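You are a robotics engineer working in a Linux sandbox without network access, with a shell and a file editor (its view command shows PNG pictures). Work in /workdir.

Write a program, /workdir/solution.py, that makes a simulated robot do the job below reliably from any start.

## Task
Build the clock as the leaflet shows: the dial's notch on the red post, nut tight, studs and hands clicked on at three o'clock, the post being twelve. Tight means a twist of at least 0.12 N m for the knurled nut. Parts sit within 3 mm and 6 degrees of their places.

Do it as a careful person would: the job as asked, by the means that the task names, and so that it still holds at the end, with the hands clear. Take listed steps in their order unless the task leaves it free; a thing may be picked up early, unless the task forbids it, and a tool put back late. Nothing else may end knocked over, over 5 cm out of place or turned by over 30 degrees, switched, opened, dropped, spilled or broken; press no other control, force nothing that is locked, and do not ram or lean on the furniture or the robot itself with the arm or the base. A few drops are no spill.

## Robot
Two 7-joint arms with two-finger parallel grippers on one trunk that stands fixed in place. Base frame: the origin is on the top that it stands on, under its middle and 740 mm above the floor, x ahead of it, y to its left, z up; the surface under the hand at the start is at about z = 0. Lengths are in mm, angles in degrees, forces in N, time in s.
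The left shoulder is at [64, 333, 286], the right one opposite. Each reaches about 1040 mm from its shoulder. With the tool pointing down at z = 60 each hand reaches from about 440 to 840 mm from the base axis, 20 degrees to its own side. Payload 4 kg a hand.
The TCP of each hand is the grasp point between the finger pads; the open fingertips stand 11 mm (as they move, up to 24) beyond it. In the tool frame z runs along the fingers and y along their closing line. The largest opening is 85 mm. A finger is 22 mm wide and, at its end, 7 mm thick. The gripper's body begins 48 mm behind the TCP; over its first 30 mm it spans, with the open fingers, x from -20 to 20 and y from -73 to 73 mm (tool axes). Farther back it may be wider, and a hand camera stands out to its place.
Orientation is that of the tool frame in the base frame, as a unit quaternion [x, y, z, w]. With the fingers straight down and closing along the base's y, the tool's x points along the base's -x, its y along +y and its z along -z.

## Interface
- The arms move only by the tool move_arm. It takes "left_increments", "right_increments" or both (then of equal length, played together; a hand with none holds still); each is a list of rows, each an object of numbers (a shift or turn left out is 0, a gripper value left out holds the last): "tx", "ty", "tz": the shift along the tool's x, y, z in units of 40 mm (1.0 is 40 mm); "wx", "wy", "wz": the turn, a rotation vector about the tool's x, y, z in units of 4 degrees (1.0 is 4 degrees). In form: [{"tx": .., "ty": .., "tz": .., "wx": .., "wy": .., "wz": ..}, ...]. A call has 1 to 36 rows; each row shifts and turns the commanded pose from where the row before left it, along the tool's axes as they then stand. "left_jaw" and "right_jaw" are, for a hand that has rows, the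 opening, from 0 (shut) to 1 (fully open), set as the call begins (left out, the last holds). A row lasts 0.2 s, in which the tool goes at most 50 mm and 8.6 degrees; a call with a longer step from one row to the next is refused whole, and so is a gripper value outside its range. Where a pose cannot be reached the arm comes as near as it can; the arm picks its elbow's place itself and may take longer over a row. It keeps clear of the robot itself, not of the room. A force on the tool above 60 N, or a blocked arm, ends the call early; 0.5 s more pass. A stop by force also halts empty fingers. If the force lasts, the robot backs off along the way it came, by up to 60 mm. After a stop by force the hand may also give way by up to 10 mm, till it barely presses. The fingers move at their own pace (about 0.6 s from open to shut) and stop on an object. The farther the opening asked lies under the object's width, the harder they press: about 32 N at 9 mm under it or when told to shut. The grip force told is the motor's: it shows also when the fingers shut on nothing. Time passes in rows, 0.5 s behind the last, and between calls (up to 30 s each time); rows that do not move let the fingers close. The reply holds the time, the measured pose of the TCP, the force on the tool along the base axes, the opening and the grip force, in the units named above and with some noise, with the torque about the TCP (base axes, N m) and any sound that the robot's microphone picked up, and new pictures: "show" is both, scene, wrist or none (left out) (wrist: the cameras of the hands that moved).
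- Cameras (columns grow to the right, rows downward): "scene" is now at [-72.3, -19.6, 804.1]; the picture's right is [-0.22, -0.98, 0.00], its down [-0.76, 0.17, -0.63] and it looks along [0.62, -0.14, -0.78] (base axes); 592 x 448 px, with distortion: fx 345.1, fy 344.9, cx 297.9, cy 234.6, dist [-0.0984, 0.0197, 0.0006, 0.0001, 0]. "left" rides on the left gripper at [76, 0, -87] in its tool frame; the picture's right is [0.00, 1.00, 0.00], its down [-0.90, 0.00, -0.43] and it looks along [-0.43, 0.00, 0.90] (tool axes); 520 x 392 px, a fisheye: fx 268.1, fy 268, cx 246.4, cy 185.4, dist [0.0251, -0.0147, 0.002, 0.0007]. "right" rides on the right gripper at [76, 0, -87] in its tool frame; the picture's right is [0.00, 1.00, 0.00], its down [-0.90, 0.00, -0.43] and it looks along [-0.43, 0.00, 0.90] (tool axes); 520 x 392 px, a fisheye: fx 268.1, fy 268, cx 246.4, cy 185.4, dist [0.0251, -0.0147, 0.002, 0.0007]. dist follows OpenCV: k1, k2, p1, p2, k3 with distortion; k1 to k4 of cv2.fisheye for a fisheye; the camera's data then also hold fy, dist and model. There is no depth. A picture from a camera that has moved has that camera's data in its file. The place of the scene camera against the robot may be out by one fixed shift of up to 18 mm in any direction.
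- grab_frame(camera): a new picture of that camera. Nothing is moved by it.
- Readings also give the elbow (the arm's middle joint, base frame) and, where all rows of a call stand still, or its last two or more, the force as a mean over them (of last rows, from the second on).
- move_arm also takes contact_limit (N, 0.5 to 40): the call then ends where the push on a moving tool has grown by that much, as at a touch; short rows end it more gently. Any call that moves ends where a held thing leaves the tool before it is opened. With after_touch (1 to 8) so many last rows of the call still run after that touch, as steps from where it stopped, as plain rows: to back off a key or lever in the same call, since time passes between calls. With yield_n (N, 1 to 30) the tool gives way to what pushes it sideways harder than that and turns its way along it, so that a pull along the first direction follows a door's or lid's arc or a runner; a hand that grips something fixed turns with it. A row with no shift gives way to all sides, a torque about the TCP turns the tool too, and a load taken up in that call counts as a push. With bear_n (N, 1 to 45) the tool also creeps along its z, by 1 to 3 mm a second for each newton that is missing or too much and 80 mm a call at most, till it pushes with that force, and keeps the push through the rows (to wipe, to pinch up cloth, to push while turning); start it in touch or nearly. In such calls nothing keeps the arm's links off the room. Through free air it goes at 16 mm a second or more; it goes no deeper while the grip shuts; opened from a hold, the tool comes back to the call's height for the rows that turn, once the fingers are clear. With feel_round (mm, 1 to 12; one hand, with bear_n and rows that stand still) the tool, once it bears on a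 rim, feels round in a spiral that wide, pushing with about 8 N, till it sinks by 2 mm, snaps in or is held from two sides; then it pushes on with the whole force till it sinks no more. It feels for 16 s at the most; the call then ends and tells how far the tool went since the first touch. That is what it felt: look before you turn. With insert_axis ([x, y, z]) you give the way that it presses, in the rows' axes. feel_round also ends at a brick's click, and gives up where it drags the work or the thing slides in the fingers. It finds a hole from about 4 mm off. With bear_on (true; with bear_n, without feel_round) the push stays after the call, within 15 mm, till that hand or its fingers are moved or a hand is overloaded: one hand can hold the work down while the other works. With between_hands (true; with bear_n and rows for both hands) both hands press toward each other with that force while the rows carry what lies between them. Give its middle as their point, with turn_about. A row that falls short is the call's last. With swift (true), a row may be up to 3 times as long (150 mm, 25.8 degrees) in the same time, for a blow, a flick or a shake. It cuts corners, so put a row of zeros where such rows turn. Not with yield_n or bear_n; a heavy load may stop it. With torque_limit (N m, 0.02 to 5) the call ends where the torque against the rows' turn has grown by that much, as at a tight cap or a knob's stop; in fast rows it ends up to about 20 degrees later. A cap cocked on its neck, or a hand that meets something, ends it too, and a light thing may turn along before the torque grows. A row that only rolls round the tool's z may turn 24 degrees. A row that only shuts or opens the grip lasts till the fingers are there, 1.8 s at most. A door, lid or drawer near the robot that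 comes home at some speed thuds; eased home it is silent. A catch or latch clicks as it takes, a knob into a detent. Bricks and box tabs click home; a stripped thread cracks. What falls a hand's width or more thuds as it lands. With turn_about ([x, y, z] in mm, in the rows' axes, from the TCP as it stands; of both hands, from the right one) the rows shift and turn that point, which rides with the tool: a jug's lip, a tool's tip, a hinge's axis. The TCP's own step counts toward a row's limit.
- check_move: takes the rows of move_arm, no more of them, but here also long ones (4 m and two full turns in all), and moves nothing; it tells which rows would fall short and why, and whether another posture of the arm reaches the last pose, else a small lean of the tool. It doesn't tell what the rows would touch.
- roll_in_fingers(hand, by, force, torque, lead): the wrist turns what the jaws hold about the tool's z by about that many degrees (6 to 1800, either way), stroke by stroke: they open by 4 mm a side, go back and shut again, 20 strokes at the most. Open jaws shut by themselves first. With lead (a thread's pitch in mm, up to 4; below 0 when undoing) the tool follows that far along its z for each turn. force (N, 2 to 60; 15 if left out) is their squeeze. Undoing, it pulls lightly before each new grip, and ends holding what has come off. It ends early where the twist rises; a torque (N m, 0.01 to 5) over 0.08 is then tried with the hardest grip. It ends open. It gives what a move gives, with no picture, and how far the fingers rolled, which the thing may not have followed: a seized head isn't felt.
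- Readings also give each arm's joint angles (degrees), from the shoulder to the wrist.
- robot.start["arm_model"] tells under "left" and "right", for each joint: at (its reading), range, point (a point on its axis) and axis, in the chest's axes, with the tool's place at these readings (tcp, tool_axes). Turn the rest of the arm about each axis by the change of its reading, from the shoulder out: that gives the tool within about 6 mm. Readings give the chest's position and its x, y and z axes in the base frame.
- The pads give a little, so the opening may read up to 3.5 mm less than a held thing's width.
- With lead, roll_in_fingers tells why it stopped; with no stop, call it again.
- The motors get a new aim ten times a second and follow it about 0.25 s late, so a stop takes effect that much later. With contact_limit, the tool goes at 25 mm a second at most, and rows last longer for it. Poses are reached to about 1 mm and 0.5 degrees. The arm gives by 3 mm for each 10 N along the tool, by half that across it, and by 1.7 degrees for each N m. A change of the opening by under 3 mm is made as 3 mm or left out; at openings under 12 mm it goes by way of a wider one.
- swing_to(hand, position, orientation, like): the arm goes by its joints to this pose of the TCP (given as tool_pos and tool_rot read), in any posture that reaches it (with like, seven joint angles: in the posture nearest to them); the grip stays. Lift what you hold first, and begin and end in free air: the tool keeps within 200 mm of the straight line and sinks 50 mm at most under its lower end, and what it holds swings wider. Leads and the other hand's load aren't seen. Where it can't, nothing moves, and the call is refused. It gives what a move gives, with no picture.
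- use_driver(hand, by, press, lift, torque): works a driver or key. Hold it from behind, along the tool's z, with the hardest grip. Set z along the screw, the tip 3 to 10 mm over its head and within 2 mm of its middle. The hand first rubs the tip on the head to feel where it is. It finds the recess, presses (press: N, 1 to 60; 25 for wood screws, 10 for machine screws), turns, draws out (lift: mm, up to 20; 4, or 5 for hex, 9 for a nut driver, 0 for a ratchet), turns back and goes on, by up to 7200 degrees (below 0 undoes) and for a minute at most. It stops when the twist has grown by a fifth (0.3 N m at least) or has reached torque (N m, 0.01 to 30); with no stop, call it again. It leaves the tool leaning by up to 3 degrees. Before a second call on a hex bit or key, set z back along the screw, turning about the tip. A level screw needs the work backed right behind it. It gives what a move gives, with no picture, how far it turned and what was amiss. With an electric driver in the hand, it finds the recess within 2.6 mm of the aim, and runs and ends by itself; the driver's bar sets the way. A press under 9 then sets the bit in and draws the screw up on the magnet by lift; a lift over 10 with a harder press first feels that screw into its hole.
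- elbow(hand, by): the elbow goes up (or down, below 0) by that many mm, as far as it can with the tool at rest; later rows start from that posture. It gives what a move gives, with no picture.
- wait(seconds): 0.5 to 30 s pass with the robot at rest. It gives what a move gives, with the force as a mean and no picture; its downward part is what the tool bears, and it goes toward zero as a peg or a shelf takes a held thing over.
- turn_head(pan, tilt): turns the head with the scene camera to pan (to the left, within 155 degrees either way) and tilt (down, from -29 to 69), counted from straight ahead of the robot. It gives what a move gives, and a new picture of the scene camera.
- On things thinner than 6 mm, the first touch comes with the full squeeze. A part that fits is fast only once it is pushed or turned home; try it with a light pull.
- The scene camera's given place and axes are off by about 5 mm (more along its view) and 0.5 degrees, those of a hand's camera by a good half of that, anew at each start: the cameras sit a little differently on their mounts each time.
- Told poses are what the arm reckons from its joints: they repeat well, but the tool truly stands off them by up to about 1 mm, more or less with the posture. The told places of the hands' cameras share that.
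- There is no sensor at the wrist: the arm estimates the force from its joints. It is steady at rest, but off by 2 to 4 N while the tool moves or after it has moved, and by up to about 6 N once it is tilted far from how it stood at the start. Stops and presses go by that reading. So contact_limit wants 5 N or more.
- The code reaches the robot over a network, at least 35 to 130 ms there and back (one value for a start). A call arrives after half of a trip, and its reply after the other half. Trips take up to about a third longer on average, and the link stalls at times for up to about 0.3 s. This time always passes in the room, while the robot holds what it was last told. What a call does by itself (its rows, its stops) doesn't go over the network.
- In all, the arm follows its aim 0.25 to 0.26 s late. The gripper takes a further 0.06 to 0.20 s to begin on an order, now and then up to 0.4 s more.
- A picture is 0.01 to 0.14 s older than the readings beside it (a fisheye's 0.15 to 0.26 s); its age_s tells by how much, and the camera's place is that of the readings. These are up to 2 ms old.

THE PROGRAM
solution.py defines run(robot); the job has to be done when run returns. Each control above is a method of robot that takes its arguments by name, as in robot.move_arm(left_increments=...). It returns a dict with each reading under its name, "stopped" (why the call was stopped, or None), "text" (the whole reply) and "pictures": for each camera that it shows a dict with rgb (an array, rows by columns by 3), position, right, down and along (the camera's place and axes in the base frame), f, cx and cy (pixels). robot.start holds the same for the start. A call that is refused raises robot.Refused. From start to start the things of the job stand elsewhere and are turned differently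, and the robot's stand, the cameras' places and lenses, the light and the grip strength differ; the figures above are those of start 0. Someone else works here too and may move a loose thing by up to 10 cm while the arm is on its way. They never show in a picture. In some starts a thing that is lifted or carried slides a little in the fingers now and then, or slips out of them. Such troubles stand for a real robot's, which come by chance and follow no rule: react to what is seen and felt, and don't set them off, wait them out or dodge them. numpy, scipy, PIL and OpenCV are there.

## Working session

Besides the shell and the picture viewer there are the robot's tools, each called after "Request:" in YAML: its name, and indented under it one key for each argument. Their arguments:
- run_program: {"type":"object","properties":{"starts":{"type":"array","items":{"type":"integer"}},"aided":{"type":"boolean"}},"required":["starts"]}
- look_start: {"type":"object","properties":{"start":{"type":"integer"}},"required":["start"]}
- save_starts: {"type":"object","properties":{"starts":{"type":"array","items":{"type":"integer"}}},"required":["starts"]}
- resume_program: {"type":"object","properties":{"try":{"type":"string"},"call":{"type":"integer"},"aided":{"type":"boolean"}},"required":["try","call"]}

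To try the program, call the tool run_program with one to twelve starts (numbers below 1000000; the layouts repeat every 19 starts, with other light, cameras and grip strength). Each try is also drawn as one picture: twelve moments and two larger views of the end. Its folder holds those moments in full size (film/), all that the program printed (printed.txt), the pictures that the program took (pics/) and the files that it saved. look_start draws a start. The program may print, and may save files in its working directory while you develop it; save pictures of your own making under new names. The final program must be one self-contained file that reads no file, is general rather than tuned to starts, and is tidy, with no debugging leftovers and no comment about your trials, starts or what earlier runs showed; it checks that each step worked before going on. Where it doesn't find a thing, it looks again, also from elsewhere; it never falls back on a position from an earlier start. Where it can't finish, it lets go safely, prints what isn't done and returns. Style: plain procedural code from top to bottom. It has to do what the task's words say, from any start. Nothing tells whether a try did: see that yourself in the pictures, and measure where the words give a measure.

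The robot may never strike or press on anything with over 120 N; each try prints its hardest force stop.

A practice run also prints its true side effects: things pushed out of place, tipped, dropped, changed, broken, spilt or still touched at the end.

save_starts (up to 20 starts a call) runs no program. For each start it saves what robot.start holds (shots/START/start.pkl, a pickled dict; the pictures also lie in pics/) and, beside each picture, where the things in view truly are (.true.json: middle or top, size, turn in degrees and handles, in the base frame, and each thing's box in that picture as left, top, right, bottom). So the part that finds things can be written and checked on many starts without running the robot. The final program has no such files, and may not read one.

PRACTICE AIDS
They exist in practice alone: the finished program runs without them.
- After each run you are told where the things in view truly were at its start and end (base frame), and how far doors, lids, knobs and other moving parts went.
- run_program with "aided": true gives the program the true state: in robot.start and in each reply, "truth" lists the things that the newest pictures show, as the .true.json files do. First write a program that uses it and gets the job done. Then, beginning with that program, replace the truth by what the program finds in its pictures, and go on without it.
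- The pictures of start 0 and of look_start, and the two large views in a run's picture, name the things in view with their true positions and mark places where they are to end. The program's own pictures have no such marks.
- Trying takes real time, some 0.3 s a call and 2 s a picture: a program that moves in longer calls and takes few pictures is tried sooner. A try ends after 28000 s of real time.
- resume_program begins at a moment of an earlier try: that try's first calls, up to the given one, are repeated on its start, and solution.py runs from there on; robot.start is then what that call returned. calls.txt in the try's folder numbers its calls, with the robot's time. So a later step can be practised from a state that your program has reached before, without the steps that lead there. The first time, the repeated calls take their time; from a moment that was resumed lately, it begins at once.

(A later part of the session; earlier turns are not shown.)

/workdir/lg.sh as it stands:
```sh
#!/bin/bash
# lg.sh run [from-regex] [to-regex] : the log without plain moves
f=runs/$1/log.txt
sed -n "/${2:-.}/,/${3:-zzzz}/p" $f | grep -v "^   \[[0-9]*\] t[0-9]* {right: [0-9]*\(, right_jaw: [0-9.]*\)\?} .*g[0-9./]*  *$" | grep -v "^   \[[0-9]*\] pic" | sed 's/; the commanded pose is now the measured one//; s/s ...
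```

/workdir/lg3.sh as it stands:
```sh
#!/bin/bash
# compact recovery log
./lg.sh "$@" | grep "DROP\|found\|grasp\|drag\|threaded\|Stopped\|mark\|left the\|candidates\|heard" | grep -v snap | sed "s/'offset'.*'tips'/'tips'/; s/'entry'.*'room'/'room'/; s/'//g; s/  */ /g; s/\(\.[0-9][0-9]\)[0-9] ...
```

```bash
cd /workdir; tail -42 runs/037_start57/log.txt | grep -v "pic " | cut -c1-170 | head -36;  grep "rubber" runs/037_start57/truth.txt | sed 's/^\(pic [0-9]*\).*\(rubber washer[^;]*\).*\(knurled nut[^;]*\).*/\1 \2 \3/' | tail -12 | cut -c1-120; for s in 58 59 61; do echo "--- $s"; ./lg3.sh 037_start$s "DROP" | grep -v candid | cut -c1-90 | head -70; done
```

```text
   [233] t362 {right: 1} p[521.4, -169.4, 44.4] e[ 0.5 -0.1  0.1] F[-0.6, 0.4, -0.6] g31.6/0.0  
   [234] t363 {right: 3, cl: 6} p[521.4, -169.5, 37.5] e[ 0.9 -0.2  0.3] F[-1.1, 0.9, 0.5] g31.6/0.0  
   [235] t364 {right: 3, cl: 6} p[521.2, -169.5, 31.7] e[ 1.  -0.3  1.6] F[0.2, 0.6, 3.9] g31.6/0.1  
   [236] t366 {right: 7, cl: 5} p[521.4, -169.6, 31.4] e[ 1.2 -0.4  6.8] F[-0.6, 0.7, 2.3] g31.6/0.0 stopped in row 5 (right hand): the force on the tool changed by as mu
   [237] t367 {right: 2} p[520.7, -169.4, 31.5] e[-0.7  0.2  1.1] F[-1.3, -0.1, 3.3] g31.6/0.1  
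   [238] t368 {right: 3, right_jaw: 0.38} p[520.7, -169.4, 31.5] e[-0.7  0.2  1.1] F[-1.5, 0.3, 3.2] g31.6/0.1  
   [239] t370 {right: 5} p[521.2, -169.7, 64.2] e[-0.2 -0.1 -0.2] F[-1.4, 0.4, -1.6] g31.6/0.1  
   [240] t373 {right: 15, right_jaw: 1.0} p[484.5, -118.6, 120.1] e[-0.8 -0.5  0.1] F[0.9, -0.1, 0.2] g85.3/0.0  
   [242] t374 {right: 4} p[532.4, -178.8, 119.7] e[ 0.4 -0.6 -0.3] F[1.3, 0.9, -1.4] g85.3/0.0  
  found rubber washer [ 531.64 -177.35    3.51    0.  ] 0.9464285714285714
  grasp {'lean': -61, 'yaw': 130.0, 'offset': [-11.9, 0.0, 22.4], 'tips': 0, 'entry': [0.0, -0.0, -0.0], 'squeeze': 2.1, 'room': 7.3, 'opening': 32} -230.0
   [244] t378 {right: 13, right_jaw: 0.38} p[522.5, -167.0, 59.3] e[-0.3 -0.2  0. ] F[-1.9, 0.7, 0.4] g31.6/0.1  
  last look [-0.43 -0.75  0.    0.    0.    0.  ] 0.8235294117647058
   [246] t379 {right: 1} p[522.6, -167.5, 44.2] e[ 0.1 -0.4 -0.1] F[-0.8, 0.9, -0.5] g31.6/0.1  
   [247] t380 {right: 3, cl: 6} p[522.4, -166.8, 37.4] e[-0.1  0.1  0.1] F[0.2, 0.8, 0.2] g31.6/0.1  
   [248] t381 {right: 3, cl: 6} p[522.4, -166.7, 33.9] e[-0.2  0.4  3.6] F[-1.2, 0.8, 0.6] g31.6/0.1 stopped in row 3 (right hand): the force on the tool changed by as mu
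   [249] t383 {right: 7, cl: 5} p[522.4, -166.6, 33.8] e[0.  0.1 5.4] F[-0.4, 0.0, 1.7] g31.6/0.3 stopped in row 5 (right hand): the force on the tool changed by as much 
   [250] t384 {right: 2} p[522.4, -166.6, 33.7] e[0.  0.  0.9] F[-0.2, -0.2, 3.2] g31.6/0.2  
   [251] t385 {right: 3, right_jaw: 0.38} p[522.4, -166.6, 33.7] e[0.  0.  0.9] F[-0.1, -0.1, 3.1] g31.6/0.1  
   [252] t386 {right: 5} p[522.1, -167.0, 66.7] e[-0.3 -0.4 -0.1] F[-1.0, 0.5, 0.2] g31.6/0.0  
   [253] t391 {right: 19, right_jaw: 1.0} p[457.3, -162.0, 120.8] e[-0.  -0.5  0.8] F[1.4, -0.3, -0.5] g85.3/0.1  
   [255] t392 {right: 4} p[531.9, -178.0, 119.2] e[ 0.3 -0.6 -0.8] F[1.1, -1.0, -0.2] g85.3/0.1  
  found rubber washer [ 531.51 -177.81    4.48    0.  ] 0.8928571428571429
  grasp {'lean': -61, 'yaw': 140.0, 'offset': [-11.9, -0.0, 22.4], 'tips': 0, 'entry': [0.0, -0.0, -0.0], 'squeeze': 2.1, 'room': 9.1, 'opening': 32} -220.0
   [257] t396 {right: 16, right_jaw: 0.38} p[521.0, -168.8, 59.3] e[0.1 0.1 0. ] F[-1.2, 1.0, -1.4] g32.3/0.1  
  last look [-0.51 -0.6   0.    0.    0.    0.  ] 0.8947368421052632
   [259] t397 {right: 1} p[520.8, -168.8, 44.2] e[ 0.1  0.4 -0.1] F[-0.6, 0.7, 0.3] g32.3/0.0  
   [260] t398 {right: 3, cl: 6} p[520.6, -169.6, 37.7] e[ 0.  -0.1  0.4] F[-0.7, 0.3, -0.1] g32.3/0.1  
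   [261] t399 {right: 3, cl: 6} p[520.9, -169.4, 31.5] e[ 0.3 -0.1  1.4] F[-0.9, 0.6, 2.8] g32.3/0.2  
   [262] t401 {right: 7, cl: 5} p[521.2, -169.6, 31.2] e[ 0.6 -0.3  6.6] F[-1.6, 0.7, 1.3] g32.3/0.0 stopped in row 5 (right hand): the force on the tool changed by as mu
   [263] t402 {right: 2} p[520.8, -169.1, 31.1] e[-0.4  0.5  0.9] F[-1.8, 1.1, 2.6] g32.3/0.5  
   [264] t403 {right: 3, right_jaw: 0.38} p[520.8, -169.1, 31.1] e[-0.4  0.5  0.9] F[-1.7, 1.3, 2.4] g32.3/0.0  
   [265] t404 {right: 5} p[520.6, -169.0, 63.5] e[-0.6  0.6 -0.7] F[-0.7, 0.8, -1.4] g32.3/0.0  
Stopped: the rubber washer isn't on the shaft ['movement']
   [266] t406 {right: 8} p[520.0, -168.6, 125.7] e[-0.6  0.4  0.7] F[-0.9, 0.4, -2.1] g32.3/0.0  
   [267] t410 {right: 16, right_jaw: 1.0} p[463.6, -162.6, 279.9] e[-0.8  0.7 -0.1] F[0.6, -1.1, 0.5] g85.3/0.0  
pic 59 rubber washer [531.0, -179.0, 11.0] y111.0 t157 knurled nut [521.0, -194.0, 10.0] y104.0 t0
pic 60 rubber washer [531.0, -179.0, 11.0] y111.0 t157 knurled nut [521.0, -194.0, 10.0] y104.0 t0
pic 61 rubber washer [531.0, -179.0, 11.0] y111.0 t157 knurled nut [521.0, -194.0, 10.0] y104.0 t0
pic 62 rubber washer [532.0, -179.0, 7.0] y111.0 t180 knurled nut [521.0, -194.0, 10.0] y104.0 t0
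pic 63 rubber washer [532.0, -179.0, 7.0] y111.0 t180 knurled nut [521.0, -194.0, 10.0] y104.0 t0
pic 64 rubber washer [532.0, -179.0, 7.0] y111.0 t180 knurled nut [521.0, -194.0, 10.0] y104.0 t0
pic 65 rubber washer [532.0, -179.0, 7.0] y111.0 t180 knurled nut [520.0, -194.0, 10.0] y103.0 t0
pic 66 rubber washer [532.0, -179.0, 7.0] y111.0 t180 knurled nut [520.0, -194.0, 10.0] y103.0 t0
pic 67 rubber washer [532.0, -179.0, 7.0] y111.0 t180 knurled nut [520.0, -194.0, 10.0] y103.0 t0
pic 68 rubber washer [532.0, -179.0, 7.0] y111.0 t180 knurled nut [519.0, -193.0, 10.0] y103.0 t0
pic 69 rubber washer [532.0, -179.0, 7.0] y111.0 t180 knurled nut [519.0, -193.0, 10.0] y103.0 t0
pic 70 rubber washer [532.0, -179.0, 7.0] y111.0 t180 knurled nut [519.0, -193.0, 10.0] y103.0 t0
--- 58
DROP rubber washer low (array([214., -89., 7.]), [542.0, -131.0, 7.0], 0)
 found rubber washer [ 542.68 -131.72 5.27 0. ] 0.91
 grasp {lean: -61, yaw: 110.0, tips: 0, room: 0.6, opening: 32} -250.00
 drag [ 35. -60.62 0. ] 12.25 217.33
 found rubber washer [ 589.56 -200.63 3.9 0. ] 0.08
 found rubber washer [ 549.44 -142.34 4.74 0. ] 0.87
 grasp {lean: -61, yaw: 110.0, tips: 0, room: 2.1, opening: 32} -250.00
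 found rubber washer [ 549.58 -141.8 4.32 0. ] 0.89
 grasp {lean: -61, yaw: 110.0, tips: 0, room: 2.1, opening: 32} -250.00
DROP rubber washer high (array([153., -64., 7.]), [568.0, -192.0, 7.0], 0)
 found rubber washer [ 567.89 -192.33 4.06 0. ] 0.91
 grasp {lean: -61, yaw: 140.0, tips: 0, room: 5.3, opening: 32} -220.0
 threaded to 53.33 [ 0.47 -0.05 1.33]
== mark rubber_washer call 137
== mark dial call 168
 found nut [ 551.42 -241.15 6.39 0. ] 0.80
 found brass washer [486.54 -72.85 14.59 0. ] 0.69
 grasp {lean: 0, yaw: 320.0, tips: -3, room: 2.3, opening: 26} -40.00
DROP brass washer low (array([236., -76., 7.]), [517.0, -125.0, 7.0], 0)
 found brass washer [ 517.27 -125.18 5.46 0. ] 0.96
 grasp {lean: -54, yaw: 90.0, tips: 0, room: -4.3, opening: 20.5} 90.0
 drag [ 35. -60.62 0. ] 12.25 129.12
 found brass washer [ 543.83 -172.21 5.12 0. ] 0.92
 grasp {lean: -61, yaw: 130.0, tips: 0, room: 3.1, opening: 26} -230.0
 [213] t326 {right: 3, right_jaw: 0.16} p[534.4, -161.0, 27.3] e[-0.4 0.5 1.3] F[-1.8, 0.4
 [216] t331 {right: 3, right_jaw: 0.31} p[547.8, -187.0, 115.4] e[ 0.9 -0.7 -0.3] F[-2.8, 
DROP brass washer high (array([157., -52., 7.]), [556.0, -198.0, 7.0], 0)
 found brass washer [ 556.62 -198.12 4.42 0. ] 0.98
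 grasp {lean: -61, yaw: 140.0, tips: 0, room: 3.9, opening: 26} -220.0
 threaded to 62.39 [-0.34 -0. 1.39]
== mark brass_washer call 243
 found nut [ 594.08 -204.25 6.63 0. ] 0.85
 grasp {lean: 0, yaw: 240.0, tips: 1.5, room: 3.2, opening: 26} -120.00
DROP nut low (array([125., -73., 10.]), [594.0, -205.0, 10.0], 0)
 found nut [ 594.06 -204.98 6.18 0. ] 0.82
 grasp {lean: 0, yaw: 270.0, tips: 1.5, room: 4.6, opening: 26} -90.00
DROP nut high (array([126., -73., 10.]), [593.0, -205.0, 10.0], 0)
 found nut [ 593.21 -205.31 6.45 0. ] 0.75
 grasp {lean: 0, yaw: 240.0, tips: 1.5, room: 3.4, opening: 26} -120.00
DROP nut high (array([124., -73., 10.]), [594.0, -206.0, 10.0], 0)
 found nut [ 593.9 -206.02 8.28 0. ] 0.82
 grasp {lean: 0, yaw: 270.0, tips: 1.5, room: 3.6, opening: 26} -90.00
 threaded to 71.29 [1.12 0.24 8.69]
== mark nut call 338
--- 59
DROP rubber washer low (array([234., -89., 17.]), [512.0, -89.0, 17.0], 0)
 found rubber washer [511.06 -89.31 14.12 0. ] 0.94
 grasp {lean: 0, yaw: 310.0, tips: -3, room: 2.9, opening: 32} -50.00
DROP rubber washer high (array([153., -35., 7.]), [530.0, -185.0, 7.0], 0)
 found rubber washer [ 529.4 -184.5 3.92 0. ] 0.89
 grasp {lean: -61, yaw: 140.0, tips: 0, room: 4.0, opening: 32} -220.0
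 threaded to 53.31 [-0.14 0.47 1.31]
== mark rubber_washer call 102
== mark dial call 133
 found nut [ 500.38 -217.27 7.37 0. ] 0.69
 found brass washer [470.7 -43.91 14.5 0. ] 0.80
 grasp {lean: 0, yaw: 310.0, tips: -3, room: 1.8, opening: 26} -50.00
DROP brass washer low (array([256., -76., 7.]), [487.0, -83.0, 7.0], 0)
 found brass washer [486.79 -83.1 4.43 0. ] 0.92
 grasp {lean: -61, yaw: 130.0, tips: 0, room: -4.7, opening: 26} -230.0
 drag [ -6.47 -24.15 0. ] 6.97 135.04
 found brass washer [485.9 -86.17 5.83 0. ] 0.83
 grasp {lean: -54, yaw: 150.0, tips: 0, room: -2.8, opening: 20.5} -210.0
 found brass washer [486.47 -86.61 6.1 0. ] 0.94
 grasp {lean: -54, yaw: 150.0, tips: 0, room: -2.7, opening: 20.5} -210.0
 drag [ 22.5 -38.97 0. ] 8.74 134.71
 found brass washer [ 501.86 -112.75 5.08 0. ] 1.0
 grasp {lean: -61, yaw: 150.0, tips: 0, room: 1.7, opening: 23} -210.0
DROP brass washer high (array([146., -39., 7.]), [537.0, -187.0, 7.0], 0)
 found brass washer [ 536.84 -187.11 5.1 0. ] 0.83
 grasp {lean: -61, yaw: 140.0, tips: 0, room: 6.4, opening: 26} -220.0
 threaded to 62.42 [-0.12 0.31 1.42]
== mark brass_washer call 232
 found nut [ 500.72 -217. 5.2 0. ] 0.69
 grasp {lean: 0, yaw: 210.0, tips: 1.5, room: 15.1, opening: 26} -150.0
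DROP nut low (array([151., 9., 10.]), [500.0, -217.0, 10.0], 0)
 found nut [ 499.91 -217.58 5.29 0. ] 0.69
 grasp {lean: 0, yaw: 220.0, tips: 1.5, room: 17.0, opening: 26} -140.0
DROP nut high (array([151., 9., 10.]), [500.0, -217.0, 10.0], 0)
 found nut [ 499.75 -217.16 6.47 0. ] 0.69
 grasp {lean: 0, yaw: 220.0, tips: 1.5, room: 17.4, opening: 26} -140.0
DROP nut high (array([152., 9., 10.]), [499.0, -216.0, 10.0], 0)
 found nut [ 498.69 -216.38 7.02 0. ] 0.73
 grasp {lean: 0, yaw: 220.0, tips: 1.5, room: 18.7, opening: 26} -140.0
 threaded to 67.89 [-0.37 0.16 5.3 ]
== mark nut call 327
--- 61
DROP rubber washer low (array([202., -84., 7.]), [581.0, -250.0, 7.0], 0)
 found rubber washer [ 580.5 -250.11 5.97 0. ] 0.96
 grasp {lean: -61, yaw: 90.0, tips: 0, room: 1.4, opening: 32} 90.0
 drag [45. 0. 0.] 12.87 173.72
 found rubber washer [ 630.54 -240.46 4. 0. ] 0.0
 found rubber washer [ 591.84 -250.67 4.86 0. ] 1.0
 grasp {lean: -61, yaw: 80.0, tips: 0, room: 0.1, opening: 32} 80.0
 found rubber washer [ 591.26 -253.72 4.72 0. ] 1.0
 grasp {lean: -54, yaw: 70.0, tips: 0, room: 0.7, opening: 32} 70.0
 drag [25. 0. 0.] 13.37 128.17
 found rubber washer [ 601.91 -253.53 4.29 0. ] 1.0
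 grasp {lean: -61, yaw: 80.0, tips: 0, room: 0.9, opening: 32} 80.0
 found rubber washer [ 601.14 -253.32 5.17 0. ] 1.0
 grasp {lean: -61, yaw: 80.0, tips: 0, room: 1.8, opening: 32} 80.0
 drag [25. 0. 0.] 13.37 98.06
 found rubber washer [ 610.02 -253.49 5.08 0. ] 1.0
 grasp {lean: -61, yaw: 110.0, tips: 0, room: 4.0, opening: 32} -250.00
DROP rubber washer high (array([128., -68., 7.]), [622.0, -313.0, 7.0], 0)
 found rubber washer [ 621.69 -313.14 5.11 0. ] 1.0
 grasp {lean: -61, yaw: 120.0, tips: 0, room: 6.9, opening: 32} -240.00
 found rubber washer [ 621.89 -312.93 4.11 0. ] 1.0
 grasp {lean: -61, yaw: 120.0, tips: 0, room: 6.9, opening: 32} -240.00
 found rubber washer [ 622.17 -311.87 5.48 0. ] 1.0
 grasp {lean: -61, yaw: 110.0, tips: 0, room: 4.5, opening: 32} -250.00
 [189] t298 {right: 3, cl: 5} p[649.2, -453.6, 92.9] e[-0.3 -0.1 -0.2] F[1.9, -2.2, -0.8] 
 threaded to 72.41 [-0.36 0.11 20.41]
== mark rubber_washer call 201
== mark dial call 232
 found lying stud [ 590.06 -523.86 54.73 148.61] 0.38
 found nut [ 601.41 -361.06 7.73 0. ] 0.78
 found brass washer [ 521.31 -178.79 15.21 0. ] 0.71
 grasp {lean: 0, yaw: 140.0, tips: -3, room: 2.5, opening: 26} -220.0
DROP brass washer low (array([227., -55., 7.]), [543.0, -252.0, 7.0], 0)
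 found brass washer [ 541.89 -252.02 4.8 0. ] 0.87
 grasp {lean: -61, yaw: 70.0, tips: 0, room: 4.4, opening: 26} 70.0
 [274] t431 {right: 5} p[547.6, -238.7, 39.6] e[ 0.5 0.3 -20.1] F[0.0, -2.1, -1.7] g14.0/0
 found brass washer [ 542.01 -252.43 5.34 0. ] 1.0
 grasp {lean: -61, yaw: 70.0, tips: 0, room: 4.5, opening: 26} 70.0
 [289] t461 {right: 3, right_jaw: 0.16} p[547.3, -238.5, 26.8] e[0.4 0.4 1.1] F[1.2, -3.6,
DROP brass washer high (array([151., -24., 7.]), [575.0, -328.0, 7.0], 0)
 found brass washer [ 574.64 -327.32 4.9 0. ] 0.80
 grasp {lean: -61, yaw: 110.0, tips: 0, room: 3.8, opening: 26} -250.00
 threaded to 62.35 [-0.3 -0.14 1.35]
== mark brass_washer call 320
 found nut [ 601.31 -360.97 6.41 0. ] 0.82
 grasp {lean: 0, yaw: 130.0, tips: 1.5, room: 7.8, opening: 26} -230.0
DROP nut low (array([109., -20., 10.]), [602.0, -361.0, 10.0], 0)
 found nut [ 602.13 -361.39 7.29 0. ] 0.80
 grasp {lean: 0, yaw: 130.0, tips: 1.5, room: 6.9, opening: 26} -230.0
DROP nut high (array([108., -20., 10.]), [603.0, -361.0, 10.0], 0)
 found nut [ 602.25 -360.69 7.87 0. ] 0.73
 grasp {lean: 0, yaw: 130.0, tips: 1.5, room: 7.4, opening: 26} -230.0
DROP nut high (array([109., -20., 10.]), [602.0, -360.0, 10.0], 0)
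 found nut [ 601.71 -360.35 5.69 0. ] 0.80
 grasp {lean: 0, yaw: 280.0, tips: 1.5, room: 3.1, opening: 26} -80.00
 threaded to 68.09 [-0.21 -0.39 5.5 ]
== mark nut call 415
```

```bash
cd /workdir && ls && wc -l src/*.py && cat build.py && cat ed.py && cat drop.py
```

```text
b1.py
build.py
cal0.npy
d1.py
drop.py
e1.py
e10.py
e11.py
e12.py
e2.py
e3.py
e4.py
e5.py
e6.py
e7.py
e8.py
e9.py
ed.py
el.py
full.py
geo.py
h1.py
h2.py
h3.py
h4.py
ih.py
ih2.py
k1.py
kin.py
lg.sh
lg2.sh
lg3.sh
lib0.py
m1.py
m2.py
m3.py
m4.py
m5.py
mont.py
mounts.pkl
mv.py
off.py
p1.py
p2.py
pics
runs
s1.py
s10.py
s11.py
s2.py
s3.py
s4.py
s5.py
s6.py
s7.py
s8.py
s9.py
shots
solution.py
src
src_bak023
src_old
start0
t1.py
t2.py
t3.py
t4.py
t5.py
v
x1.py
x2.py
x3.py
x4.py
x5.py
y1.py
y2.py
z.py
z2.py
  351 src/a_core.py
  125 src/b_fit.py
  136 src/c_jig.py
  194 src/d_find.py
  235 src/e_grasp.py
  167 src/f_dial.py
  240 src/g_steps.py
   70 src/h_turn.py
   49 src/y_run.py
   45 src/zdev.py
 1612 total
"""build.py exp.py [run label|picNo]: solution.py = src + dev hooks + experiment"""
import sys,glob,pickle
s=''.join(open(f).read() for f in sorted(glob.glob('/workdir/src/[a-y]_*.py')))
if len(sys.argv)>1:
    s+='\n'+open('/workdir/src/zdev.py').read()
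    st=None
    if len(sys.argv)>2:
        R=glob.glob(f'/workdir/runs/{sys.argv[2]}')[0]
        d=pickle.load(open(f'{R}/v{int(sys.argv[3]):03d}.pkl','rb'))['known'] if sys.argv[3].isdigit() else pickle.load(open(f'{R}/state_{sys.argv[3]}.pkl','rb'))
        d.pop('aim',None); d.pop('truth',None)
        st=pickle.dumps(d); print('resume at call',d['ncall'])
    s+=f'\nSTATE={st!r}\n'+open(sys.argv[1]).read()
open('/workdir/solution.py','w').write(s.rstrip('\n')+'\n')
compile(s,'solution.py','exec')
"""ed(file, old, new): exact, unique replacement"""
def ed(f,a,b,n=1):
    f='/workdir/src/'+f; s=open(f).read()
    assert s.count(a)==n,(f,s.count(a),a[:60])
    open(f,'w').write(s.replace(a,b))
def edfun(f,name,new):
    import re
    f='/workdir/src/'+f; s=open(f).read()
    m=re.search(r'^def %s\(.*?(?=^\n\n\S|^\n\n\n|\Z)'%name,s,re.S|re.M); assert m,name
    open(f,'w').write(s[:m.start()]+new.strip('\n')+'\n'+s[m.end():])
_bo=bring_over
RNG=np.random.RandomState()
DROPS={}
def bring_over(grip, seat, ways):
    if DROPS.get(grip['kind']):
        how=DROPS[grip['kind']].pop(0)
        here,jig=pose()[0],known['jig']; far=apart(here,jig); d=heading(angle_of(here-jig[:3])) if far>100 else heading(known['board'][3])
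        if how=='low' and far>175: p=at(jig,here[2])+d*RNG.uniform(170,far)
        elif how=='dial': p=at(jig,125)+d*RNG.uniform(25,70)
        elif how=='mid': p=at(jig,125)+d*RNG.uniform(90,160)
        else: p=at(jig,RNG.uniform(80,125))+d*min(far,170)
        moving=how!='high' and apart(here,p)>50
        travel(p+moving*45*d, yaw_of(pose()[1]), grip['lean'], height=p[2])
        move(p-moving*15*d,step=16,jaw=PARTS[grip['kind']]['width']+10,still=2); known['lost at']=pose()[0]
        look(); T=tru({'movement':'clock movement','nut':'knurled nut','stud':'hour stud'}.get(grip['kind'],grip['kind']))
        T=min(T,key=lambda t:apart(t['centre'],p)) if T else None
        log('DROP',grip['kind'],how,T and (np.round(to_local(known['board'],T['centre'])),T['centre'],T['tilt']))
        return None
    return _bo(grip, seat, ways)
def run(robot):
    begin(robot,STATE)
    RNG.seed(int(abs(robot.start['right_tool_pos'][0]*10)))
    DROPS.update({k:list(v) for k,v in PLAN.items()})
    import traceback
    try:
        if STATE is None: survey(); mark('survey')
        for name, step in STEPS[:LAST]:
            if name in known['fitted']: continue
            step(); known["fitted"].append(name); mark(name.replace(' ','_'))
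        print('all done')
    except Trouble as trouble:
        print("Stopped:", trouble, known['fitted'])
    except Exception:
        print(traceback.format_exc()[-900:])
    withdraw()
```

```bash
cd /workdir && cat src/a_core.py src/b_fit.py
```

```text
"""Builds the poured wall clock in its jig, in the leaflet's order.

Lengths are in mm, angles in degrees, forces in N. A "place" is [x, y, z, yaw] in the base frame.
"""
from itertools import product

import cv2
import numpy as np
from scipy.ndimage import map_coordinates, uniform_filter1d
from scipy.spatial.transform import Rotation

# The robot.
SHOULDER = np.array([60.0, -330.0, 286.0])      # of the right arm, which does the work
WRIST, REACH = 310.0, 715.0                     # TCP to wrist, and shoulder to wrist at most
POSTURE = [5.0, 20.0, 0.0, 85.0, 0.0, 75.0, 0.0]  # its joint angles with the elbow up and the wrist bent down
CAMERA = np.array([76.0, 0.0, -87.0])           # in the tool's axes
UP, STILL = np.array([0.0, 0.0, 1.0]), np.zeros(3)
TRAVEL_Z = 125.0                                # TCP height at which a held part clears everything on the board

# What is fixed on the board, in the board's axes: middle, half sizes and top.
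BOARD, RACK, BAR = (0, 0, 380, 167, 6), (265, -17, 66, 12, 18), (270, -92, 45, 4, 16)
HAND_RESTS = [(204, 61, 31, 7, 18), (214, 116, 41, 7, 18)]
PEDESTAL = (-225, 22, 36)

# The clock in its jig: the height of each part's underside, and the radius of the stud holes and the posts.
SEAT = {"movement": 36.0, "rubber washer": 52.0, "dial": 55.0, "brass washer": 61.0, "nut": 62.6, "stud": 61.0,
        "hour hand": 71.6, "minute hand": 78.1}
JIG_LEVELS = [14.0, 36.0, 43.0, 52.0, 61.0]     # its plate, its nest, its rim, the movement's top and the dial's
BUSH_TOP, SHAFT_TOP = 70.5, 84.5
DIAL_RADIUS, HOLE_RADIUS, RED_POST_RADIUS = 85.0, 68.75, 82.0

# Everything that the program knows while it runs.
known = {}


class Trouble(Exception):
    """A step that cannot be completed."""


# ---------------------------------------------------------------- geometry

def heading(angle):
    return np.array([np.cos(np.radians(angle)), np.sin(np.radians(angle)), 0.0])


def angle_of(vector):
    return np.degrees(np.arctan2(vector[1], vector[0]))


def wrap(angle, period=360.0):
    return (angle + period / 2) % period - period / 2


def turn(vector):
    """Rotation matrix of a rotation vector in degrees."""
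    return Rotation.from_rotvec(vector, degrees=True).as_matrix()


def turn_vector(matrix):
    return Rotation.from_matrix(matrix).as_rotvec(degrees=True)


def at(xy, z):
    return np.array([xy[0], xy[1], z], float)


def apart(a, b):
    return float(np.hypot(a[0] - b[0], a[1] - b[1]))


def to_base(place, points):
    return np.asarray(points, float) @ turn(UP * place[3]).T + place[:3]


def to_local(place, points):
    return (np.asarray(points, float) - place[:3]) @ turn(UP * place[3])


def downward(yaw, lean=0.0):
    """Tool pointing down, its camera looking along yaw, the fingers leaning that way by lean."""
    return turn(UP * yaw) @ turn([0.0, 180.0 - lean, 0.0])


# ---------------------------------------------------------------- moving the arms

def command(name, **arguments):
    known["reply"] = getattr(known["robot"], name)(**{key: value for key, value in arguments.items() if value is not None})
    heard = str(known["reply"].get("heard", ""))
    known["clicks"] += heard.count("snap") - heard.count("pop")
    if "left the tool" in str(known["reply"]["stopped"]):
        known["lost at"] = pose()[0]
    if "on something outside" in str(known["reply"]["stopped"]):
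        raise Trouble("the arm has run into something")
    return known["reply"]


def pose(hand="right"):
    reply = known["reply"]
    return np.array(reply[hand + "_tool_pos"], float), Rotation.from_quat(reply[hand + "_tool_rot"]).as_matrix()


def gap(hand="right"):
    return known["reply"][hand + "_finger_gap"]


def force(hand="right"):
    return np.array(known["reply"][hand + "_ft_force"], float)


def tip_reach(opening):
    """How far the fingertips stand beyond the TCP at this opening."""
    return np.sqrt(57.4 ** 2 - (opening / 2 - 5.4) ** 2) - 33.1


def follow(hand, poses, step=45.0, swing=8.0, still=0, jaw=None, **options):
    """Goes through the poses on straight lines, from the pose last commanded."""
    position, rotation = known["aim"][hand]
    rows = []
    for goal, goal_rotation in poses:
        spin = turn_vector(rotation.T @ goal_rotation)
        rolls_only = np.linalg.norm(goal - position) < 0.01 and np.hypot(*spin[:2]) < 0.01
        count = int(max(np.linalg.norm(goal - position) / step, np.linalg.norm(spin) / (22 if rolls_only else swing))) + 1
        for i in range(count):
            shift = (rotation @ turn(spin * i / count)).T @ (goal - position) / count
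            values = np.r_[shift / 40, spin / count / 4]
            rows.append(dict(zip(("tx", "ty", "tz", "wx", "wy", "wz"), map(float, values))))
        position, rotation = np.array(goal, float), goal_rotation
    rows += [{}] * still
    if jaw is not None:
        options[hand + "_jaw"] = float(np.clip(jaw / 85, 0, 1))
    known["aim"][hand] = position, rotation
    for first in range(0, len(rows), 36):
        reply = command("move_arm", **{hand + "_increments": rows[first:first + 36]}, **options)
        if reply["stopped"]:
            known["aim"][hand] = pose(hand)
            break
    return reply


def move(position, rotation=None, hand="right", **options):
    rotation = known["aim"][hand][1] if rotation is None else rotation
    return follow(hand, [(np.array(position, float), rotation)], **options)


def shift(vector, hand="right", **options):
    return move(known["aim"][hand][0] + vector, None, hand, **options)


def approach(position, rotation, lifts=(14.0, 7.0, 0.0), limit=8):
    """Comes down to a pose in steps, taking out after each what the arm is off. False where it touches on the way."""
    trim = np.zeros(3)
    for number, lift in enumerate(lifts):
        goal = position + lift * UP
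        step = 30 if number == 0 else 2.5
        if move(goal + trim, rotation, step=step, contact_limit=limit if number else None)["stopped"]:
            return False
        trim = np.clip(trim + 0.7 * (goal - pose()[0]) / (1 + 0.4 * number), -2, 2)
    return True


def set_jaw(opening):
    shift(STILL, jaw=opening, still=2)


def yaw_of(rotation):
    return angle_of(rotation[:, 1]) - 90


def bearing(point):
    return angle_of(point[:3] - SHOULDER)


def roll_of(yaw, point):
    """The yaw of a downward tool against its arm; the wrist covers about 15 to 345 of it."""
    return (yaw - bearing(point)) % 360


def roll_now():
    """The tool's roll, with the wrist joint telling which turn of it this is."""
    position, rotation = known["aim"]["right"]
    rough = known["reply"]["right_joint angles"][6] + 170
    return rough + wrap(roll_of(yaw_of(rotation), position) - rough)


def lean_for(point):
    """The lean that a tool at roll 180 needs to work at a far point."""
    return -float(np.clip((apart(point, SHOULDER) - 680) / 4, 0, 45))


def reachable(position, rotation, margin=0):
    """Whether the right arm can take this pose; a tool that leans far has to come in from the left of its arm."""
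    wrist = at(position, max(position[2], 100)) - WRIST * rotation[:, 2]
    middle, spread = (180, 165 - margin) if rotation[2, 2] < -0.8 else (90, 35 - margin / 2)
    return np.linalg.norm(wrist - SHOULDER) < REACH - margin and abs(roll_of(yaw_of(rotation), position) - middle) < spread


def take_posture():
    """Lifts the right hand clear of everything and swings its arm into the working posture."""
    move(at(pose()[0], 370))
    command("swing_to", hand="right", position=[500, -330, 380], orientation=[1, 0, 0, 0], like=POSTURE)
    known["aim"]["right"] = pose()


def travel(position, yaw, lean=0.0, height=TRAVEL_Z, **options):
    """Takes the tool over everything to a new pose, rolling the way that the wrist allows. False where it falls short.

    A tool that leans far is righted before it rolls, so that the wrist doesn't flip over."""
    if known["reply"]["right_joint angles"][5] < 0 and pose()[1][2, 2] < -0.9:
        take_posture()
    start, rotation = known["aim"]["right"]
    rolls = roll_now(), roll_of(yaw, position)
    leans = np.array([np.degrees(np.arctan2(rotation[:, 2] @ heading(yaw_of(rotation)), -rotation[2, 2])), lean])
    if np.any(leans > -50):
        leans[leans < -50] = 0.0
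    a, b = at(start, max(start[2], height)), at(position, max(position[2], height))
    poses = [(a, rotation)] if a[2] > start[2] + 1 else []
    parts = int(max(abs(rolls[1] - rolls[0]) / 30, apart(a, b) / 170)) + 1
    for part in np.arange(int(rotation[2, 2] < -0.65), parts + 1) / parts:
        point = a + (b - a) * part
        poses.append((point, downward(bearing(point) + np.interp(part, [0, 1], rolls), np.interp(part, [0, 1], leans))))
    if leans[1] != lean:
        poses.append((b, downward(yaw, lean)))
    if b[2] > position[2]:
        poses.append((np.array(position, float), downward(yaw, lean)))
    return arrive(poses, **options)


def arrive(poses, still=2, **options):
    """Follows the poses and tells whether the tool got to the last of them."""
    stopped = follow("right", poses, still=still, **options)["stopped"]
    position, rotation = known["aim"]["right"] = pose()
    return not stopped and np.linalg.norm(position - poses[-1][0]) < 6 and np.linalg.norm(turn_vector(rotation.T @ poses[-1][1])) < 3


# ---------------------------------------------------------------- the cameras

def view_of(picture, camera):
    axes = np.array([picture["right"], picture["down"], picture["along"]], float).T
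    view = dict(picture, camera=camera, axes=Rotation.from_matrix(axes).as_matrix())
    view["image"] = cv2.GaussianBlur(np.asarray(picture["rgb"], np.float32), (0, 0), 0.6)
    view["free"] = np.ones(view["image"].shape[:2], np.uint8)
    if camera != "scene":
        view["tool"], view["gap"] = pose(camera), gap(camera)
        mask_gripper(view)
    return view


def look(camera="right"):
    return view_of(known["robot"].grab_frame(camera=camera)["pictures"][camera], camera)


def camera_pose(view):
    """The told pose of the camera, corrected by what was measured of its mount."""
    mount = view["mount"] if "mount" in view else known["mount"][view["camera"]]
    return view["position"] + view["axes"] @ mount[:3], view["axes"] @ turn(mount[3:])


def project(view, points):
    origin, axes = camera_pose(view)
    q, k = (np.asarray(points, float) - origin) @ axes, view["dist"]
    radius = np.maximum(np.hypot(q[..., 0], q[..., 1]), 1e-9)
    if view["model"] == "fisheye":
        bent = np.minimum(np.arctan2(radius, q[..., 2]), 1.6)
        bent = bent * np.polyval([k[3], k[2], k[1], k[0], 1], bent ** 2)
    else:
        bent = np.minimum(radius / np.maximum(q[..., 2], 1e-3), 3.0)
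        bent = bent * np.polyval([k[1], k[0], 1], bent ** 2)
    scale = bent / radius
    return np.stack([view["f"] * scale * q[..., 0] + view["cx"], view["fy"] * scale * q[..., 1] + view["cy"]], -1)


def mask_gripper(view):
    """Marks the pixels that the gripper and the lens's rim hide."""
    position, rotation = view["tool"]
    half, tip = view["gap"] / 2, tip_reach(view["gap"])
    hidden = np.zeros_like(view["free"])
    boxes = [(-22, 22, -76, 76, -85, -45)]
    for side in (1, -1):
        boxes.append((-12, 12, side * (half - 1), side * (half + 9), tip - 38, tip + 1))
        boxes.append((-12, 12, side * (half + 5), side * (half + 16), tip - 38, tip - 14))
        boxes.append((-20, 20, side * (half - 1), side * 76, -50, tip - 36))
    for box in boxes:
        corners = np.array(np.meshgrid(*[np.linspace(box[i], box[i + 1], 4) for i in (0, 2, 4)])).reshape(3, -1).T
        hull = cv2.convexHull(np.round(project(view, corners @ rotation.T + position)).astype(np.int32))
        cv2.fillConvexPoly(hidden, hull, 1)
    rows, columns = np.indices(hidden.shape)
    hidden[np.hypot(columns - view["cx"], rows - view["cy"]) > 285] = 1
    view["free"] = 1 - cv2.dilate(hidden, np.ones((7, 7), np.uint8))


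def sample(image, pixels):
    return map_coordinates(image, [pixels[..., 1], pixels[..., 0]], order=1, mode="constant")


def top_view(view, image, middle, z, half, scale):
    """An image of this view as seen on the level z from above: rows along y, columns along x."""
    steps = np.arange(-half, half + scale / 2, scale)
    x, y = np.meshgrid(middle[0] + steps, middle[1] + steps)
    points = np.stack([x, y, np.full_like(x, z)], -1)
    pixels = project(view, points)
    return sample(image, pixels), sample(view["free"].astype(np.float32), pixels) > 0.99, points


def match(view, image, middle, z, reach, scale, pattern, size, yaws=(0,), count=1):
    """The places within reach of a middle where pattern(x, y) lies best on the image, each with how strongly it shows.

    The pattern is +1 where the image should be high and -1 where it should be low, and spreads out by size."""
    top, seen, points = top_view(view, image, middle, z, reach + size, scale)
    near = np.linalg.norm(points - at(middle, z), axis=2) < reach
    steps = np.arange(-int(size / scale), int(size / scale) + 1) * scale
    x, y = np.meshgrid(steps, steps)
    layers = np.dstack([seen, seen * top]).astype(np.float32)
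    best, best_yaw = np.full(top.shape, -9.0), np.zeros(top.shape)
    for yaw in yaws:
        c, s, _ = heading(yaw)
        signs = pattern(c * x + s * y, c * y - s * x)
        score, share = 0.0, 1.0
        for sign in (1, -1):
            kernel = (signs == sign).astype(np.float32) / np.sum(signs == sign)
            weight, total = cv2.split(cv2.filter2D(layers, -1, kernel, borderType=cv2.BORDER_CONSTANT))
            score = score + sign * total / np.maximum(weight, 0.01)
            share = np.minimum(share, weight)
        better = near & (share > 0.55) & (score > best)
        best[better], best_yaw[better] = score[better], yaw
    peaks = []
    for _ in range(count):
        index = np.unravel_index(np.argmax(best), best.shape)
        peaks.append((np.r_[points[index], best_yaw[index]], float(best[index])))
        best[np.linalg.norm(points - points[index], axis=2) < min(size, 30)] = -9.0
    return peaks


def disc(outer, inner=-np.inf):
    """The signed distance from a disc or a ring."""
    return lambda x, y: np.maximum(np.hypot(x, y) - outer, inner - np.hypot(x, y))


def strip(first, last, half_width):
    """The signed distance from a rectangle that lies along x."""
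    return lambda x, y: np.maximum(np.maximum(first - x, x - last), np.abs(y) - half_width)


def rimmed(rim, *shapes):
    """The pattern of a thing made of these shapes: +1 on it and -1 on a rim around it."""
    def pattern(x, y):
        distance = np.min([shape(x, y) for shape in shapes], 0)
        return 2 * (distance < 0) - (distance < rim)

    return pattern


def brightness(view):
    return np.sqrt(view["image"].mean(2) / 255)


def darkness(view):
    return -brightness(view)


def red_light(view):
    return view["image"][..., 0] / 255


def yellowness(view):
    return view["image"] @ [1, 1, -2] / (view["image"].sum(2) + 30)


def brassiness(view):
    """Yellowness with the wood toned down."""
    return 2 * np.clip(yellowness(view), 0, 0.5) ** 2


def gleam(view):
    """High on the well lit top of a brass part, low on its wall."""
    return view["image"] @ [0.5, 0.5, -1] / np.sqrt(255 * np.median(view["image"]) + 1)


def warmth(view):
    """Red over blue, as a logarithm: high on wood and brass, low on the blue board."""
    return np.log((view["image"][..., 0] + 8) / (view["image"][..., 2] + 8))


def redness(view):
    return np.log((view["image"][..., 0] + 8) / (view["image"][..., 1] + 8))


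# ---------------------------------------------------------------- fitting outlines to pictures
# An outline has a row for each edge point: x, y, z, the outward direction, and the wall's depth below it.

def ring(radius, z, wall=0.0, middle=(0.0, 0.0), count=28):
    """A round edge; a radius below zero makes it the edge of a hole."""
    angles = np.arange(count) * 360 / count
    out = np.c_[np.cos(np.radians(angles)), np.sin(np.radians(angles))]
    return np.c_[middle + radius * out, np.full(count, z), angles, np.full(count, wall)]


def path(corners, z, wall=0.0, spacing=4.0):
    """Straight edges through these corners, with the thing on their left."""
    rows = []
    for a, b in zip(np.array(corners[:-1], float), np.array(corners[1:], float)):
        count = max(int(apart(a, b) / spacing), 1)
        rows += [[*(a + (b - a) * (i + 1) / (count + 1)), z, angle_of(b - a) - 90, wall] for i in range(count)]
    return np.array(rows)


def box(half_x, half_y, z, wall=0.0, spacing=4.0):
    return path([(half_x, -half_y), (half_x, half_y), (-half_x, half_y), (-half_x, -half_y), (half_x, -half_y)],
                z, wall, spacing)


def draw(view, outline, place):
    """The pixels of an outline at a place, and the outward direction at each of them.

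    A wall that faces the camera shows its foot. Two more values in the place tilt the thing about its own x and y."""
    rotation = turn(UP * place[3]) if len(place) == 4 else turn(UP * place[3]) @ turn([*place[4:6], 0])
    angles = np.radians(outline[:, 3])
    out = np.c_[np.cos(angles), np.sin(angles), 0 * angles] @ rotation.T
    points = outline[:, :3] @ rotation.T + place[:3]
    facing = np.sum((camera_pose(view)[0] - points) * out, 1) > 0
    points = points - np.outer(facing * outline[:, 4], rotation[:, 2])
    pixels = project(view, points)
    along = project(view, points + 0.1 * np.cross(rotation[:, 2], out)) - pixels
    return pixels, np.c_[-along[:, 1], along[:, 0]] / np.linalg.norm(along, axis=1, keepdims=True)


def contrast(view, image, outline, place):
    """How much higher the image is just inside an outline than just outside it."""
    pixels, out = draw(view, outline, place)
    seen = sample(view["free"].astype(np.float32), pixels) > 0.5
    return np.sum((sample(image, pixels - 1.5 * out) - sample(image, pixels + 1.5 * out))[seen]) / max(np.sum(seen), len(seen) / 2)


def find_edges(view, image, pixels, out, width):
    """Where the image falls most steeply across an outline: the pixels, the fall, and which ones are in sight."""
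    steps = np.arange(-width - 1, width + 1.01, 0.25)
    grid = pixels[:, None] + out[:, None] * steps[:, None]
    values = sample(image, grid)
    fall = values[:, :-6] - values[:, 6:]
    rows, best = np.arange(len(pixels)), np.clip(fall.argmax(1), 1, fall.shape[1] - 2)
    a, b, c = fall[rows, best - 1], fall[rows, best], fall[rows, best + 1]
    offset = steps[3 + best] + 0.125 * np.clip((a - c) / np.minimum(a - 2 * b + c, -1e-9), -2, 2)
    seen = sample(view["free"].astype(np.float32), grid[:, ::4]).min(1) > 0.5
    return pixels + out * offset[:, None], np.where((b >= a) & (b >= c), b, 0.0), seen


def fit(views, layer, drawing, start, spread, widths, least=0.02):
    """The values for which drawing(view, values) lies on the edges of the views' layer, and the share that does.

    spread says how far each value may be from its start; widths are the pixels searched in each round."""
    values, spread = np.array(start, float), np.array(spread, float)
    images, free, share = [layer(view) for view in views], np.flatnonzero(spread), 0.0
    for width in widths:
        drawn = [drawing(view, values) for view in views]
        found = [find_edges(view, image, *lines, width) for view, image, lines in zip(views, images, drawn)]
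        pixels, out = (np.concatenate(part) for part in zip(*drawn))
        edges, fall, seen = (np.concatenate(part) for part in zip(*found))
        slopes = []
        for index in free:
            moved = values + 0.01 * (np.arange(len(values)) == index)
            change = np.concatenate([drawing(view, moved)[0] for view in views]) - pixels
            slopes.append(np.clip(np.sum(change * out, 1) / 0.01, -30, 30))
        slopes, miss, good = np.array(slopes).T, np.sum((edges - pixels) * out, 1), seen & (fall > least)
        step = np.zeros(len(free))
        for _ in range(5):
            weight = good / np.hypot(1, (miss - slopes @ step) / (0.3 * width)) / 0.6
            step = np.linalg.lstsq(np.r_[slopes * weight[:, None], np.diag(1 / spread[free])],
                                   np.r_[miss * weight, ((start - values) / np.maximum(spread, 1e-9))[free]], rcond=None)[0]
        values[free] += step
        share = np.sum(good & (np.abs(miss - slopes @ step) < 0.7)) / max(np.sum(seen), 0.25 * len(seen))
    return values, float(share)


def fit_place(views, layer, outline, place, spread, widths=(4, 3, 2, 1.5), least=0.02):
    return fit(views, layer, lambda view, values: draw(view, outline, values), place, spread, widths, least)
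```

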